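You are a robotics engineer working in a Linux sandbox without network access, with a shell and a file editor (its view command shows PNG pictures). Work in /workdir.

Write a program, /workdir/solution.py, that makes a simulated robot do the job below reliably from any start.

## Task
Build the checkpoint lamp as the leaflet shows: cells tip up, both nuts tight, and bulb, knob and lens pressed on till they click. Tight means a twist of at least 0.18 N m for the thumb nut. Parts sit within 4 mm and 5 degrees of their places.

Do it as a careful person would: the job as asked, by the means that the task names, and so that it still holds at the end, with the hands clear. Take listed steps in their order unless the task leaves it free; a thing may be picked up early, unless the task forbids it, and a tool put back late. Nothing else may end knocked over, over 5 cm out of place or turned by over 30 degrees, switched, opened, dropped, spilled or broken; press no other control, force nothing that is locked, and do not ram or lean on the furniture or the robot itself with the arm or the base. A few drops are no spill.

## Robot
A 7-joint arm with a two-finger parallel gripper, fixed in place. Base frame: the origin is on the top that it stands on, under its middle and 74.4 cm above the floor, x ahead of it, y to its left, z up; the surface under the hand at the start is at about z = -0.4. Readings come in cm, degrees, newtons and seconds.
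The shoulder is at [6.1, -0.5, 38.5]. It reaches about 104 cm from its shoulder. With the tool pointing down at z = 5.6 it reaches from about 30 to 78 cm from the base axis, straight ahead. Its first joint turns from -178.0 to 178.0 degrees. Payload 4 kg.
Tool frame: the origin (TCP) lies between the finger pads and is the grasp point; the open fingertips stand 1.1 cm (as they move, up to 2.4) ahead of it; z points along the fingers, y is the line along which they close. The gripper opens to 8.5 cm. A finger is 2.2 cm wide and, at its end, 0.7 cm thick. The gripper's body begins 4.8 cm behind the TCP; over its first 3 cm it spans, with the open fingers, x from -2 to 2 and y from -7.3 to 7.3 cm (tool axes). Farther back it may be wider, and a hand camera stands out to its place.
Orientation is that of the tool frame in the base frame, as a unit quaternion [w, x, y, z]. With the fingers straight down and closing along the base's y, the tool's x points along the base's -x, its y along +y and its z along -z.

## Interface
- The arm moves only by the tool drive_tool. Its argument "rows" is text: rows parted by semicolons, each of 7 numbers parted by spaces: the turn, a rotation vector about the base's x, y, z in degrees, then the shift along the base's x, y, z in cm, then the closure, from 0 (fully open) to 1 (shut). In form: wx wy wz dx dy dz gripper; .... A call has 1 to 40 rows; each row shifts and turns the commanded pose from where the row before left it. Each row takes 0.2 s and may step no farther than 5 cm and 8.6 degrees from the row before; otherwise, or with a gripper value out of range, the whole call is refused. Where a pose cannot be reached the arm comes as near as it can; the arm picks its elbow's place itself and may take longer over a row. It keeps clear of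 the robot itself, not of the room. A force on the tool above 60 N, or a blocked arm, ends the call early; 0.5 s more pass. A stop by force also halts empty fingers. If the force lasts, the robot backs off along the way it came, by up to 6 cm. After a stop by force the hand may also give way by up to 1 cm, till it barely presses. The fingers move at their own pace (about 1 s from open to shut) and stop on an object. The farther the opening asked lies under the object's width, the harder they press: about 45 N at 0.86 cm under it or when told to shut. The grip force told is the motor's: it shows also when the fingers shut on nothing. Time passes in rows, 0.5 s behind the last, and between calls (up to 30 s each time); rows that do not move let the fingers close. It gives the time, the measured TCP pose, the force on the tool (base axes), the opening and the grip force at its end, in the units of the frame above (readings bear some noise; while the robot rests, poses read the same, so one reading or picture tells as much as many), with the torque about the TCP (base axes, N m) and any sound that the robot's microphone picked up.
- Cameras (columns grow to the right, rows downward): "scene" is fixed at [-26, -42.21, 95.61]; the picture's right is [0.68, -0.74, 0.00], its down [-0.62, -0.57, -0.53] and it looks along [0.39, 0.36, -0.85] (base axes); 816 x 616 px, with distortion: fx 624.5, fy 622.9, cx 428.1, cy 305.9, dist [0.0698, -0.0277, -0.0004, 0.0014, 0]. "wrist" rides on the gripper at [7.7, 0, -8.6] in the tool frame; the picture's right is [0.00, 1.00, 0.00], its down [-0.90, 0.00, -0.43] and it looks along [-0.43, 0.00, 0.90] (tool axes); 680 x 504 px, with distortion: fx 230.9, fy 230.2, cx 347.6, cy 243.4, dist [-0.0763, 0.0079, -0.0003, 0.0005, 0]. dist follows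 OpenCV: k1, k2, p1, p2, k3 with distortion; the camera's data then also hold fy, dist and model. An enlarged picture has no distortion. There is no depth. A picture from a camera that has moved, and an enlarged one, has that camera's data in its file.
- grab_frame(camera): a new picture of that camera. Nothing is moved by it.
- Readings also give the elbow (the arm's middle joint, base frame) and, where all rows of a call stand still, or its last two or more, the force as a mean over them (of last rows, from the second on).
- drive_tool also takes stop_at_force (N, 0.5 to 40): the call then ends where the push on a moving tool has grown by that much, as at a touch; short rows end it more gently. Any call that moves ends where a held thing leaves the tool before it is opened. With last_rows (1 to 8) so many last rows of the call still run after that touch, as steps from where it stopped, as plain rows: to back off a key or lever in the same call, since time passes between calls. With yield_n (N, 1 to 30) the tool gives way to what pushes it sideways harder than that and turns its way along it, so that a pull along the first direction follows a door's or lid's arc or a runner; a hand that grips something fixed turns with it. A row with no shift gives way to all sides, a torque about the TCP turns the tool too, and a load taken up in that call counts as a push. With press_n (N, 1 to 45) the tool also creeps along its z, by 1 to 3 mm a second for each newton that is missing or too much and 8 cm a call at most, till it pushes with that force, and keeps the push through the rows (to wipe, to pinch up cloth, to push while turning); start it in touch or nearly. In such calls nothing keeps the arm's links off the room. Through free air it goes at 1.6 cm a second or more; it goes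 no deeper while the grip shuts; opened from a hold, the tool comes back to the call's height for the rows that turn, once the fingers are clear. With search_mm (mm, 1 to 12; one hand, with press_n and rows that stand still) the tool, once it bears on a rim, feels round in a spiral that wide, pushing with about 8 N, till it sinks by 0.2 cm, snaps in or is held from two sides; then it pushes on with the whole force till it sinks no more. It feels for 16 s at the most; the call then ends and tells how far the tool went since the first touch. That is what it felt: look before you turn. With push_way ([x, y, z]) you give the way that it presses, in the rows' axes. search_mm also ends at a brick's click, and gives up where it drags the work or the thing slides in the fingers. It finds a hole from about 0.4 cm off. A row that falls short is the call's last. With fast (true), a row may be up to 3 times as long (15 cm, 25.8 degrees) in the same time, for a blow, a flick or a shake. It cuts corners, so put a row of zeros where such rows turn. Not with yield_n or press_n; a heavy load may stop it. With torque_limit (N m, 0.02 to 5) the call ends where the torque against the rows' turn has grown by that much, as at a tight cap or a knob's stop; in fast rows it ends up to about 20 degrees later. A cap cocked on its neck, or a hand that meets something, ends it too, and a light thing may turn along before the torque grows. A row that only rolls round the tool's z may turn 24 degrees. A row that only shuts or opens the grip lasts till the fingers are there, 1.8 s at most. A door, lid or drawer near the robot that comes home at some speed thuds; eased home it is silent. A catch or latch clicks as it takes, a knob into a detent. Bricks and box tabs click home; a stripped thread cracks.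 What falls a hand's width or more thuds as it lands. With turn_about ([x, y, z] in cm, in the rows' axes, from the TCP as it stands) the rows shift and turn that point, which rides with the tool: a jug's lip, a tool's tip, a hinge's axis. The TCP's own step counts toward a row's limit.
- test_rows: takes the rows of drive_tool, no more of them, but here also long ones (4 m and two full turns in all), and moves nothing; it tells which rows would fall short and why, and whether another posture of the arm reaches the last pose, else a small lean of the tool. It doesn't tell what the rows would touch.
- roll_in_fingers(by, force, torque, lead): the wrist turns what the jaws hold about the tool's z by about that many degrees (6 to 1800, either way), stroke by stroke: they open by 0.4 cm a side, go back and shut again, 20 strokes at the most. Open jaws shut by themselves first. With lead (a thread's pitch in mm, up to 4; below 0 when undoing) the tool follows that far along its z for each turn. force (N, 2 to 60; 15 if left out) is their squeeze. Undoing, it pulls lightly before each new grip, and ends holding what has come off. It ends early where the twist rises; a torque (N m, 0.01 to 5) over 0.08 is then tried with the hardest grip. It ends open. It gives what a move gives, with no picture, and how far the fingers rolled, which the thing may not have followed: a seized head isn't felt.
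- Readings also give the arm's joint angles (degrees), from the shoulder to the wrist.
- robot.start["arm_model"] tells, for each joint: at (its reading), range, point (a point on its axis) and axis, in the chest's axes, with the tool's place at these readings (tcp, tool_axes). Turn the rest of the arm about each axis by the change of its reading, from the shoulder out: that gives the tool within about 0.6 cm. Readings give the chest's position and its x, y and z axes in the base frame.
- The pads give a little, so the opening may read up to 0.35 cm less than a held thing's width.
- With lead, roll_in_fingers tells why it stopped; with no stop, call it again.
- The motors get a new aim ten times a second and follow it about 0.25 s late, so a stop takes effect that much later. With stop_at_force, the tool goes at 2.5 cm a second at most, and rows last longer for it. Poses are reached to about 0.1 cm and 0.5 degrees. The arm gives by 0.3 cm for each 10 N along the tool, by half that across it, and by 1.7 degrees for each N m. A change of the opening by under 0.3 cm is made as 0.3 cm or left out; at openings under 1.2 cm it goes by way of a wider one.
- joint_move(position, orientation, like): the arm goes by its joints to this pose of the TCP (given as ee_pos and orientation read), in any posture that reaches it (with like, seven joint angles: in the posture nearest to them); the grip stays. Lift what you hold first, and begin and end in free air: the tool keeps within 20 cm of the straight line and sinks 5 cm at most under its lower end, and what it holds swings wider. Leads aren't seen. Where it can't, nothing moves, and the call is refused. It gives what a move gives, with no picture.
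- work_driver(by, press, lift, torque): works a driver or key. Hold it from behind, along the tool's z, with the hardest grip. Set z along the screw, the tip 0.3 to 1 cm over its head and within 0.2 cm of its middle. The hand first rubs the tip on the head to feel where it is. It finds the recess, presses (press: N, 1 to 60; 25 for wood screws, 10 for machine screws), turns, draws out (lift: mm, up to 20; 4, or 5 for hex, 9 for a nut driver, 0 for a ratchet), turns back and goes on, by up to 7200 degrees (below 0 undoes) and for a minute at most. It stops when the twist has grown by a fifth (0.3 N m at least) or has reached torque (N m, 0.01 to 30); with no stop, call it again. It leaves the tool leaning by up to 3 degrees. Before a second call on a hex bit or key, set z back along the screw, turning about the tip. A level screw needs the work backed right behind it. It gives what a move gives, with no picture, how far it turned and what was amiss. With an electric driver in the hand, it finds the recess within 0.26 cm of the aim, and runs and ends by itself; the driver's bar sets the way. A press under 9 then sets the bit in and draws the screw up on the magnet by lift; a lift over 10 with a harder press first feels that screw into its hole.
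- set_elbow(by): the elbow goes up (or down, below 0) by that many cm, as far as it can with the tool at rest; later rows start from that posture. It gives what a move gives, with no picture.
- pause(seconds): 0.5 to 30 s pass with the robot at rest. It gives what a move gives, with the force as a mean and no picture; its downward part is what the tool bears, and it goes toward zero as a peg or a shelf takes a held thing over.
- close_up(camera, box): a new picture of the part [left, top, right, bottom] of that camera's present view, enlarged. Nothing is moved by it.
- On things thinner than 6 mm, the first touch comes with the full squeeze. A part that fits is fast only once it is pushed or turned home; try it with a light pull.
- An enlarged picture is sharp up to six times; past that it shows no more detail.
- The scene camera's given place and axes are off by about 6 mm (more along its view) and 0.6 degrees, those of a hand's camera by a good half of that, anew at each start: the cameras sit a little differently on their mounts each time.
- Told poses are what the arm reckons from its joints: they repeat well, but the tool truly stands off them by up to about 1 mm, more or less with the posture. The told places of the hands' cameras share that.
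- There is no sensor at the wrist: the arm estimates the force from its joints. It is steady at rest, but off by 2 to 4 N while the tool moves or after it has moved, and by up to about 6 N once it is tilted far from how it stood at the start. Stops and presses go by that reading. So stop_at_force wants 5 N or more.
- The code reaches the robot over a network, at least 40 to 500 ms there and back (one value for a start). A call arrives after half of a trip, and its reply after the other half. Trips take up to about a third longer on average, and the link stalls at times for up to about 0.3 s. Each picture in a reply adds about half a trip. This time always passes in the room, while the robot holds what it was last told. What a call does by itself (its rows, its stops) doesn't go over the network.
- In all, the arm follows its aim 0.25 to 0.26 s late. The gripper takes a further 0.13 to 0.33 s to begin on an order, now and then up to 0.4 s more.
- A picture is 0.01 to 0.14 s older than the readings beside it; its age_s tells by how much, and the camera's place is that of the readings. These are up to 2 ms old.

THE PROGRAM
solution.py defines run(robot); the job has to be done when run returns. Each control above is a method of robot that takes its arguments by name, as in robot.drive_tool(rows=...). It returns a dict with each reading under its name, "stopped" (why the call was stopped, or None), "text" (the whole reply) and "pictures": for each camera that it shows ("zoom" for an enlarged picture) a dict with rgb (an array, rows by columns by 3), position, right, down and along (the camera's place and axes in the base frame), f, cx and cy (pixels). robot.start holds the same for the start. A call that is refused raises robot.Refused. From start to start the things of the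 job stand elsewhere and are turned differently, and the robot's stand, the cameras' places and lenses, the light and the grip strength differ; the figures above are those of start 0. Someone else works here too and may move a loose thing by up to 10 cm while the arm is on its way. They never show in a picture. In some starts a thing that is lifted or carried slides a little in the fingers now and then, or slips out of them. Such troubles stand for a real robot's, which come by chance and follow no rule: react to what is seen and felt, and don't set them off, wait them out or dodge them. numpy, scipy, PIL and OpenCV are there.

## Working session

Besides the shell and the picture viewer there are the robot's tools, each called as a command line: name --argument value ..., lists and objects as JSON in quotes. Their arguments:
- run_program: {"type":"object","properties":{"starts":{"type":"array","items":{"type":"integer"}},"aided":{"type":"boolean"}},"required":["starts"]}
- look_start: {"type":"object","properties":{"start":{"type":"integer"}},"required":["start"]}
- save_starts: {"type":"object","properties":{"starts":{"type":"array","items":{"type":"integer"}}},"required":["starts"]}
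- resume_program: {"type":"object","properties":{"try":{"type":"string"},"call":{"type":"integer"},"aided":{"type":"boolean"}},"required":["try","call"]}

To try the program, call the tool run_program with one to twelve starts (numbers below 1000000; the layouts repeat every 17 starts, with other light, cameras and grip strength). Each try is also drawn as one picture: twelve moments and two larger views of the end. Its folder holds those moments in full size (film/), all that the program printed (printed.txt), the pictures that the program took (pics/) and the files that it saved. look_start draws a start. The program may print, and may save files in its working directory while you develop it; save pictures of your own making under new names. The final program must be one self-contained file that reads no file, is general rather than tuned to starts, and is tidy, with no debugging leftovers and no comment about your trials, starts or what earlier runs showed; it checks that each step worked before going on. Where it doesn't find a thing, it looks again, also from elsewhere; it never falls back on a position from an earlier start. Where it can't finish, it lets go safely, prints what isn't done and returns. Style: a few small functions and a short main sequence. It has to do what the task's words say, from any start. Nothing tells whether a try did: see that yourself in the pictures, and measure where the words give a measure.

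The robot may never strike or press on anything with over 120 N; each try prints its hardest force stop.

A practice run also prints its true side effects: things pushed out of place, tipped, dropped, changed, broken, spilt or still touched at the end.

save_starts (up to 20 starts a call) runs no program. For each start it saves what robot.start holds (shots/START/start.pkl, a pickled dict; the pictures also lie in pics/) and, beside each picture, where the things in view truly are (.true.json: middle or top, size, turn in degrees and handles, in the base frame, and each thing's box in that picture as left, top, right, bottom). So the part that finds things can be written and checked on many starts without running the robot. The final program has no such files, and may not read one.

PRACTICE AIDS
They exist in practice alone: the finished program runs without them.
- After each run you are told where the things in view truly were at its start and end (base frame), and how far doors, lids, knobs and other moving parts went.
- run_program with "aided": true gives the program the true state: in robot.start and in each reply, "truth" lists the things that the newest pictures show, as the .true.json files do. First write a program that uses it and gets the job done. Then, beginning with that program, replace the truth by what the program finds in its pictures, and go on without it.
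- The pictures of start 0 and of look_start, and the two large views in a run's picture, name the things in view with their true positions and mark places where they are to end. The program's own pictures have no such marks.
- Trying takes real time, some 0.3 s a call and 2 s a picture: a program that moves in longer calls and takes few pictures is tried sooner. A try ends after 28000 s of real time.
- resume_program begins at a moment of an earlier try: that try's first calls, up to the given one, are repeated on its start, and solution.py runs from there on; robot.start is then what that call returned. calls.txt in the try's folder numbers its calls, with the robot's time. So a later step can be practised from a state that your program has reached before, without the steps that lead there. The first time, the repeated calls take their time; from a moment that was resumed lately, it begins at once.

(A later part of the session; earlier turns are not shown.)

```bash
cd /workdir && ls && wc src/*.py && cat build.sh
```

```text
__pycache__
build.sh
data
dev
m.png
m2.png
m3.png
mont.py
old
pics
runs
shots
solution.py
src
start0
# Notes (development only)
Leaflet order: base, 4 cells (tip = silver/white end up), cover, 2 thumb nuts, reflector ring (over socket), bulb (pin into socket), knob (on pin of cover), lens.
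Robot = Kinova Gen3 + Robotiq 2F85 on raised black plate (top z~10). Shoulder axis (6,0). Vertical tool needs >=24.3cm from shoulder axis.
Bulb always lies on its side. Distractors: leaflet prints, radio kit (blue packs, black antennas, orange knobs), bulb block. Walls behind leaflet and at right end.
mont.py OUT COLS W files... makes a montage. shots/N = save_starts data.
  427  2353 19198 src/a.py
  906  4960 41079 src/b.py
   25   206  1409 src/drops.py
   83   639  5639 src/hooks.py
 1441  8158 67325 total
#!/bin/sh
# solution.py = clean source + development hooks + optional extra line
cat src/a.py src/b.py src/hooks.py > solution.py; [ -n "$1" ] && echo "$1" >> solution.py; python3 -m py_compile solution.py
```

```bash
cd /workdir && cat src/a.py
```

```text
"""Builds the checkpoint lamp: cells, cover, thumb nuts, reflector ring, bulb, knob and lens.

Parts are found by matching drawings of them to the wrist camera's pictures and measured by
their edges. Lengths are in cm and angles in degrees; a pose is a 4 x 4 matrix in the base frame.
"""
from collections import namedtuple
from contextlib import suppress
from dataclasses import dataclass, replace
from itertools import product

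import cv2
import numpy as np
from scipy import ndimage
from scipy.spatial.transform import Rotation


class Failed(Exception):
    """A step could not be done."""


# ---------------------------------------------------------------- poses

def shift(x=0, y=0, z=0):
    pose = np.eye(4)
    pose[:3, 3] = x, y, z
    return pose


def turn(x=0, y=0, z=0):
    pose = np.eye(4)
    pose[:3, :3] = cv2.Rodrigues(np.radians([x, y, z]))[0]
    return pose


def moved(pose, points):
    return points @ np.swapaxes(pose[..., :3, :3], -1, -2) + pose[..., None, :3, 3]


def difference(start, end):
    """The turn and the shift, in base axes, that lead from one pose to another."""
    rotation = Rotation.from_matrix(end[:3, :3] @ start[:3, :3].T)
    return np.r_[rotation.as_rotvec(degrees=True), end[:3, 3] - start[:3, 3]]


inverse, length = np.linalg.inv, np.linalg.norm


# ---------------------------------------------------------------- the kit

# Colours as they differ from the table's: log brightness, log red/green, log green/blue.
YELLOW, OCHRE, ORANGE, RED = (.05, .12, .7), (-.7, .15, .45), (-.25, .5, .55), (-.3, .55, -.1)
WHITE, GREY, BLACK, HOLE = (.35, -.09, -.22), (.15, -.05, -.13), (-.7, -.05, -.15), (-1.3, -.1, -.25)
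BLUE, LEMON = (-.45, -.08, -.3), (.35, 0, .2)

Piece = namedtuple('Piece', 'colour points')


def lathe(colour, *profile, at=(0, 0)):
    """A convex turned piece, from pairs of radius and height."""
    circle = np.exp(2j * np.pi * np.arange(48) / 48)
    rims = [np.c_[at[0] + r * circle.real, at[1] + r * circle.imag, [h] * 48] for r, h in profile]
    return Piece(colour, np.vstack(rims))


def slab(colour, x, y, *heights):
    return Piece(colour, np.array(list(product((-x, x), (-y, y), heights))))


@dataclass(eq=False)
class Kind:
    """A part at its nominal size, upright, with the origin in the middle of its foot."""
    name: str
    pieces: list
    grip_height: float
    grip_width: float
    grip_depth: float
    entry: float = 0
    drop: float = 0
    shoulder: float = -np.inf
    spins: tuple = tuple(range(0, 360, 10))


BASE_DECK, COVER_DECK = 4.9, 3.33
BORES = list(product((-2.8, 2.8), (-2.7, 2.7)))
STUDS = [(-8, 0), (8, 0)]
PIN = (5.5, -4.25)

BASE = Kind('base', [slab(BLACK, 12, 7.5, .3, .8), slab(OCHRE, 10.5, 6, 1.2, BASE_DECK),
                     slab(YELLOW, 10.5, 6, BASE_DECK),
                     *[lathe(OCHRE, (1.72, BASE_DECK), at=at) for at in BORES],
                     *[lathe(GREY, (.32, 8.23), (.32, 9.6), (.2, 10), at=at) for at in STUDS]],
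            4.2, 5.15, .8, spins=(46, 134, 226, 314))
COVER = Kind('cover', [slab(OCHRE, 10.5, 6, 0, 3.33), slab(YELLOW, 10.5, 6, 3.33),
                       *[lathe(HOLE, (.43, 3.33), at=at) for at in STUDS],
                       lathe(BLACK, (3.91, 3.33), (3.91, 3.96)), lathe(OCHRE, (3.45, 3.96)),
                       lathe(GREY, (.26, 4.43), at=PIN), lathe(BLACK, (1.49, 3.33), (1.49, 5.76)),
                       lathe(HOLE, (.62, 5.76))], 4.7, 2.98, 1.05, entry=5.1, shoulder=COVER_DECK)
CELL = Kind('cell', [lathe(BLUE, (1.67, 0), (1.67, 4.1)), lathe(GREY, (1.67, 4.1), (1.67, 5.6)),
                     lathe(WHITE, (1.6, 5.7))], 4.8, 3.3, 1.2, entry=3.1)
NUT = Kind('thumb nut', [lathe(BLACK, (.8, 0), (.8, .55)), lathe(BLACK, (1.33, .55), (1.33, 1.5), (1.23, 1.6)),
                         lathe(HOLE, (.33, 1.6)), lathe(HOLE, (.33, 0))], 1.05, 2.66, .7, entry=1.77)
RING = Kind('reflector ring', [lathe(GREY, (2.8, .9), (1.9, 1.8)), lathe(WHITE, (1.9, 1.8)),
                               lathe(BLACK, (1.58, 1.8))], .55, 5.6, .4, entry=2.43, drop=.7)
BULB = Kind('bulb', [lathe(GREY, (.57, 0), (.57, 1.2)), lathe(WHITE, (1.1, 1.2), (1.1, 2.25)),
                     *[lathe(LEMON, (1.11, h), (1.11, h + .55)) for h in (2.25, 3.2, 4.15)],
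                     *[lathe(WHITE, (1.11, h), (1.11, h + .4)) for h in (2.8, 3.75)],
                     lathe(WHITE, (1.1, 4.7), (1.1, 5.12), (.82, 5.4))], 3.9, 2.2, .8, entry=1.2)
KNOB = Kind('knob', [lathe(RED, (.84, 0), (.8, 1.55), (.65, 1.7)), lathe(HOLE, (.32, 0))],
            1.1, 1.65, .6, entry=1.1)
LENS = Kind('lens', [lathe(ORANGE, (4.35, 0), (4.27, 7.44), (3.75, 8.08)), lathe(BLACK, (1.38, 8.08), (1.38, 10))],
            9.1, 2.8, .8, entry=.63, shoulder=8.08)
STUD = Kind('stud', [lathe(GREY, (.32, 0), (.32, 1.37), (.2, 1.77))], 0, 0, 0)
SLABS = (BASE, COVER)


@dataclass(eq=False)
class Part:
    kind: Kind
    pose: np.ndarray
    scale: float
    score: float = 0

    def pieces(self):
        return [Piece(colour, moved(self.pose, points * self.scale)) for colour, points in self.kind.pieces]

    def points(self):
        return np.vstack([piece.points for piece in self.pieces()])

    def middle(self):
        points = self.points()
        return (points.min(0) + points.max(0)) / 2

    def tipped(self):
        """0 for a part that stands, 90 for one on its side and 180 for one on its head."""
        return 90 * round(1 - self.pose[2, 2])

    def is_oblong(self):
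        return self.kind in SLABS or self.tipped() == 90

    def at(self, x, y, z):
        return self.pose @ shift(*np.multiply((x, y, z), self.scale))


def resting(kind, scale, level, tipped, yaw):
    """The part resting at a level, tipped by 0, 90 or 180 degrees, with its middle over the origin."""
    part = Part(kind, turn(z=yaw) @ turn(y=tipped), scale)
    lowest = part.points()[:, 2].min() if tipped else 0
    return replace(part, pose=shift(*-part.middle()[:2], level - lowest) @ part.pose)


# ---------------------------------------------------------------- pictures

COLOUR_WEIGHTS = np.array([1, 3, 1.7], np.float32)
TO_COLOUR = np.array([[1 / 3, 1, 0], [1 / 3, -1, 1], [1 / 3, 0, -1]], np.float32) * COLOUR_WEIGHTS


class View:
    """An enlarged wrist picture. All views share one mount: the camera's pose against its told one."""

    def __init__(self, picture, mount):
        axes = np.array([picture['right'], picture['down'], picture['along']]).T
        self.told = shift(*picture['position']) @ turn(*Rotation.from_matrix(axes).as_rotvec(degrees=True))
        self.mount, self.f, self.centre = mount, picture['f'], (picture['cx'], picture['cy'])
        self.image = cv2.GaussianBlur(np.log(np.float32(picture['rgb']) + 12) @ TO_COLOUR, (0, 0), 1)
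        self.clear = np.pad(np.ones(np.subtract(self.image.shape[:2], 4), np.uint8), 2)

    def camera(self):
        return self.told @ self.mount

    def eye(self):
        return self.camera()[:3, 3]

    def project(self, points):
        local = moved(inverse(self.camera()), points)
        return local[:, :2] / np.maximum(local[:, 2:], 1) * self.f + self.centre

    def hide(self, points):
        fill(self.clear, self.project(points), 0)


def fill(canvas, pixels, value):
    hull = cv2.convexHull(np.float32(pixels))
    cv2.fillConvexPoly(canvas, np.int32(np.round(hull * 16)), float(value), shift=4)


def draw(parts, eye, project, shape):
    """For each pixel the number of the piece that is seen there, or -1. The parts stand on one axis."""
    clouds = [piece.points for part in parts for piece in part.pieces()]
    levels = [(points - eye) @ parts[0].pose[:3, 2] for points in clouds]
    canvas = np.full(shape, -1, np.int16)
    for k in np.argsort([k / 100 - max(level.min(), -level.max()) for k, level in enumerate(levels)]):
        fill(canvas, project(clouds[k]), k)
    return canvas


def sample(image, pixels):
    mode = cv2.INTER_CUBIC if image.ndim == 3 else cv2.INTER_NEAREST
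    return cv2.remap(image, np.float32(pixels), None, mode)


def steepness(image):
    return length(cv2.morphologyEx(image, cv2.MORPH_GRADIENT, np.ones((3, 3))), axis=2)


def with_edges(image):
    return np.dstack([image, .8 * cv2.blur(np.tanh(2 * steepness(image)), (3, 3))])


def likeness(image, pieces, drawing, window):
    """For each place of a drawing in an image, how well the two agree within the window; 1 at best."""
    def correlate(picture, kernel):
        return cv2.matchTemplate(picture, kernel, cv2.TM_CCORR)

    colours = with_edges(np.float32([piece.colour for piece in pieces] + [(0, 0, 0)])[drawing] * COLOUR_WEIGHTS)
    colours = (colours - colours[window].mean(0)) * window[..., None]
    window = np.float32(window)
    spread = correlate((image ** 2).sum(2), window)
    spread -= sum(correlate(channel, window) ** 2 for channel in cv2.split(image)) / window.sum()
    expected = (colours ** 2).sum() + 1e-6
    return correlate(image, colours) / np.sqrt(expected * (np.abs(spread) + expected / 10))


def surround(drawing):
    """The drawn pixels and a margin round them."""
    drawn = drawing >= 0
    return cv2.distanceTransform(np.uint8(~drawn), cv2.DIST_L2, 3) < .25 * np.sqrt(drawn.sum())


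def resemblance(view, part, others=(), slack=0):
    """How like the part a view looks, and by how many pixels the part has to shift, within the slack, for that."""
    pieces = [piece for thing in (part, *others) for piece in thing.pieces()]
    pixels = view.project(part.points())
    step = np.ptp(pixels, axis=0).max() / 40
    corner = (pixels.min(0) + pixels.max(0)) / 2 - 30 * step
    drawing = draw([part, *others], view.eye(), lambda points: (view.project(points) - corner) / step, (61, 61))
    window = surround(drawing) & (sample(view.clear, corner + step * np.mgrid[:61, :61].T) > 0)
    if not window.any():
        return 0, (0, 0)
    image = sample(view.image, corner + step * np.mgrid[-slack:61 + slack, -slack:61 + slack].T)
    _, best, _, where = cv2.minMaxLoc(likeness(with_edges(image), pieces, drawing, window))
    return best, step * np.subtract(where, slack)


class Chart:
    """A square grid over the table."""

    def __init__(self, centre, radius, step):
        self.corner, self.step = np.subtract(centre[:2], radius), step
        self.shape = (int(2 * radius / step) + 1,) * 2

    def project(self, points):
        return (points[..., :2] - self.corner) / self.step

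    def places(self):
        return self.corner + self.step * np.indices(self.shape).T

    def mosaic(self, views, level):
        """The views laid onto one level, and how well each place is seen."""
        total, weights = np.zeros((*self.shape, 3), np.float32), np.full(self.shape, 1e-9, np.float32)
        points = np.c_[self.places().reshape(-1, 2), np.full(weights.size, level)]
        for view in views:
            weight = sight(view, points.reshape(*self.shape, 3))
            total += weight[..., None] * sample(view.image, view.project(points).reshape(*self.shape, 2))
            weights += weight
        return total / weights[..., None], weights


def sight(view, points):
    """How well a view shows a grid of points: best from near, from above and away from its borders."""
    rays = view.eye() - points
    distance = length(rays, axis=2)
    border = cv2.distanceTransform(view.clear, cv2.DIST_L2, 3)
    border = sample(border, view.project(points.reshape(-1, 3)).reshape(*distance.shape, 2))
    return np.float32(np.minimum(border / 30, 1) ** 2 * (rays[..., 2] / distance) ** 4 * (50 / distance) ** 2)


# ---------------------------------------------------------------- measuring by edges

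Edges = namedtuple('Edges', 'view points normals pixels weights')
X, Y, Z, ROLL, PITCH, YAW, SIZE = range(7)
MOUNT = list(range(7, 13))
LEEWAY = np.array([2, 2, 2, 20, 20, 20, .05, .4, .4, .4, .4, .4, .4])


def outline(view, points):
    """Evenly spaced points on the contour of a convex piece, and their outward normals in the picture."""
    pixels = view.project(points)
    hull = cv2.convexHull(np.float32(pixels), returnPoints=False)[:, 0]
    hull = np.r_[hull, hull[0]]
    sides = np.diff(pixels[hull], axis=0)
    way = np.r_[0, np.cumsum(length(sides, axis=1) + 1e-9)]
    count = int(np.clip(way[-1] / 5, 12, 120))
    marks = (np.arange(count) + .5) * way[-1] / count
    side = np.searchsorted(way, marks) - 1
    normals = sides[side][:, ::-1] * (1, -1) / np.diff(way)[side, None]
    return np.array([np.interp(marks, way, column) for column in points[hull].T]).T, normals


def find_edges(view, part, others, reach):
    """The picture's edges that lie within reach of the part's visible contours."""
    contours = [outline(view, piece.points) for piece in part.pieces()]
    owner = np.concatenate([[k] * len(contour[0]) for k, contour in enumerate(contours)])
    points, normals = map(np.vstack, zip(*contours))
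    per_cm = view.f / length(view.eye() - part.middle())
    span = max(2.5, reach * per_cm)
    offsets = np.arange(-span - 2, span + 2.1, .5)
    pixels = view.project(points)
    lines = pixels[:, None] + normals[:, None] * offsets[:, None]
    on_top = sample(draw([part, *others], view.eye(), view.project, view.clear.shape), (pixels - 1.5 * normals)[None])[0]
    visible = (on_top == owner) & sample(view.clear, lines).all(1)
    profiles = sample(view.image, lines)
    contrast = length(profiles[:, 2:] - profiles[:, :-2], axis=2)
    peak = np.argmax((contrast * np.exp(-.7 * (offsets[1:-1] / span) ** 2))[:, 2:-2], axis=1) + 2
    before, top, after = (contrast[np.arange(len(peak)), peak + k] for k in (-2, 0, 2))
    offset = offsets[peak + 1] + np.clip((after - before) / np.maximum(4 * top - 2 * (before + after), 1e-6), -1, 1)
    found = pixels + normals * offset[:, None]
    own = moved(inverse(part.pose), points) / part.scale
    return Edges(view, own[visible], normals[visible] / span, found[visible], np.clip(top[visible] / .05, 0, 1) ** 2)


def misses(edges, part):
    """How far each edge lies from its contour, as a share of the reach."""
    return np.concatenate([((e.view.project(moved(part.pose, e.points * part.scale)) - e.pixels) * e.normals).sum(1)
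                           for e in edges])


def fit(views, part, free, others=(), reaches=(.5, .3, .15, .1)):
    """The part adjusted in the free ways till it meets the edges; its score is the share that it meets."""
    mount, middle = views[0].mount.copy(), shift(*part.middle())

    def adjusted(values):
        change = np.zeros(len(LEEWAY))
        change[free] = values * LEEWAY[free]
        views[0].mount[:] = mount @ shift(*change[7:10]) @ turn(*change[10:])
        pose = shift(*change[:3]) @ middle @ turn(*change[3:6]) @ inverse(middle) @ part.pose
        return Part(part.kind, pose, part.scale + change[SIZE])

    values, unit = np.zeros(len(free)), np.eye(len(free))
    for reach in reaches:
        edges = [find_edges(view, adjusted(values), others, reach) for view in views]
        strength = np.concatenate([e.weights for e in edges])
        miss = misses(edges, adjusted(values))
        slopes = np.array([misses(edges, adjusted(values + 1e-4 * step)) - miss for step in unit]) / 1e-4
        step = np.zeros(len(free))
        for spread in (1, .5, .25, .25, .25):
            weighted = slopes * strength / (spread ** 2 + (miss + step @ slopes) ** 2)
            step = -np.linalg.solve(weighted @ slopes.T + unit, weighted @ miss + values)
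        values += step
    result = adjusted(values)
    met = strength * np.exp(-(misses(edges, result) / .5) ** 2)
    return replace(result, score=met.sum() / (len(met) + 3))


# ---------------------------------------------------------------- finding

def seeds(views, shapes, centre, radius):
    """Rough poses at which a mosaic of the views looks like one of these shapes seen from above."""
    size = length(np.ptp(shapes[0].points()[:, :2], axis=0))
    chart = Chart(centre, radius + size, np.clip(size / 40, .2, .5))
    stencil = Chart((0, 0), round(.7 * size / chart.step) * chart.step, chart.step)
    heights = [piece.points[:, 2].mean() for piece in shapes[0].pieces()]
    drawing = draw(shapes[:1], (0, 0, 100), stencil.project, stencil.shape)
    image, seen = chart.mosaic(views, np.median(np.take(heights, drawing[drawing >= 0])))
    image, scores = with_edges(image), []
    for shape in shapes:
        drawing = draw([shape], (0, 0, 100), stencil.project, stencil.shape)
        scores.append(likeness(image, shape.pieces(), drawing, surround(drawing)))
    best, which = np.max(scores, axis=0), np.argmax(scores, axis=0)
    peaks = np.argwhere((best == ndimage.maximum_filter(best, stencil.shape[0] // 2)) & (best > .2))
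    found = []
    for row, column in sorted(peaks, key=lambda peak: -best[tuple(peak)])[:25]:
        shape = shapes[which[row, column]]
        place = chart.corner - stencil.corner + chart.step * np.array([column, row])
        found.append(replace(shape, pose=shift(*place) @ shape.pose, score=best[row, column]))
    return found


def best_views(views, part):
    """The views that show the part best, from up to three sides."""
    quality = np.array([sight(view, part.middle()[None, None]).item() for view in views])
    best = []
    for k in np.argsort(-quality):
        if quality[k] >= .1 * quality.max() and all(length(views[k].eye() - view.eye()) > 5 for view in best):
            best.append(views[k])
    return best[:3]


def snap(view, part):
    """The part shifted level to where the view looks most like it."""
    score, pixels = resemblance(view, part, slack=14)
    ends = view.project(part.middle() + np.eye(3) * (1, 1, 0))
    return replace(part, pose=shift(*pixels @ np.linalg.pinv(ends[:2] - ends[2])) @ part.pose, score=score)


def measure(views, part, others=()):
    """The part fitted to the best views, scored by its edges and its colours."""
    views = best_views(views, part)
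    part = fit(views, part, [X, Y] + [YAW] * part.is_oblong(), others)
    return replace(part, score=part.score * np.mean([resemblance(view, part, others)[0] for view in views]))


def swivelled(part, angle):
    return replace(part, pose=shift(*part.middle()) @ turn(z=angle) @ shift(*-part.middle()) @ part.pose)


def likely_ways(views, seed):
    """The ways in which the part at a seed may be turned."""
    if seed.tipped() != 90:
        return [seed, swivelled(seed, 180)] if seed.is_oblong() else [seed]
    view = best_views(views, seed)[0]
    ways = [snap(view, swivelled(seed, angle)) for angle in range(0, 360, 15)]
    return [seed, swivelled(seed, 180), best_of(ways), ways[ways.index(best_of(ways)) - 12]]


def way_up(views, part):
    """The part in the resting pose that fits these close views best."""
    level = min(part.pose[2, 3], part.points()[:, 2].min())
    found = []
    for tipped, yaw in ((0, 0), (180, 0), *product([90], range(0, 360, 15))):
        way = resting(part.kind, part.scale, level, tipped, yaw)
        way = snap(views[0], replace(way, pose=shift(*part.middle()[:2]) @ way.pose))
        found.append(measure(views, fit(views, way, [X, Y, Z] + [YAW] * way.is_oblong())))
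    return best_of(found)


def best_of(parts):
    return max(filter(None, parts), key=lambda part: part.score, default=None)
```

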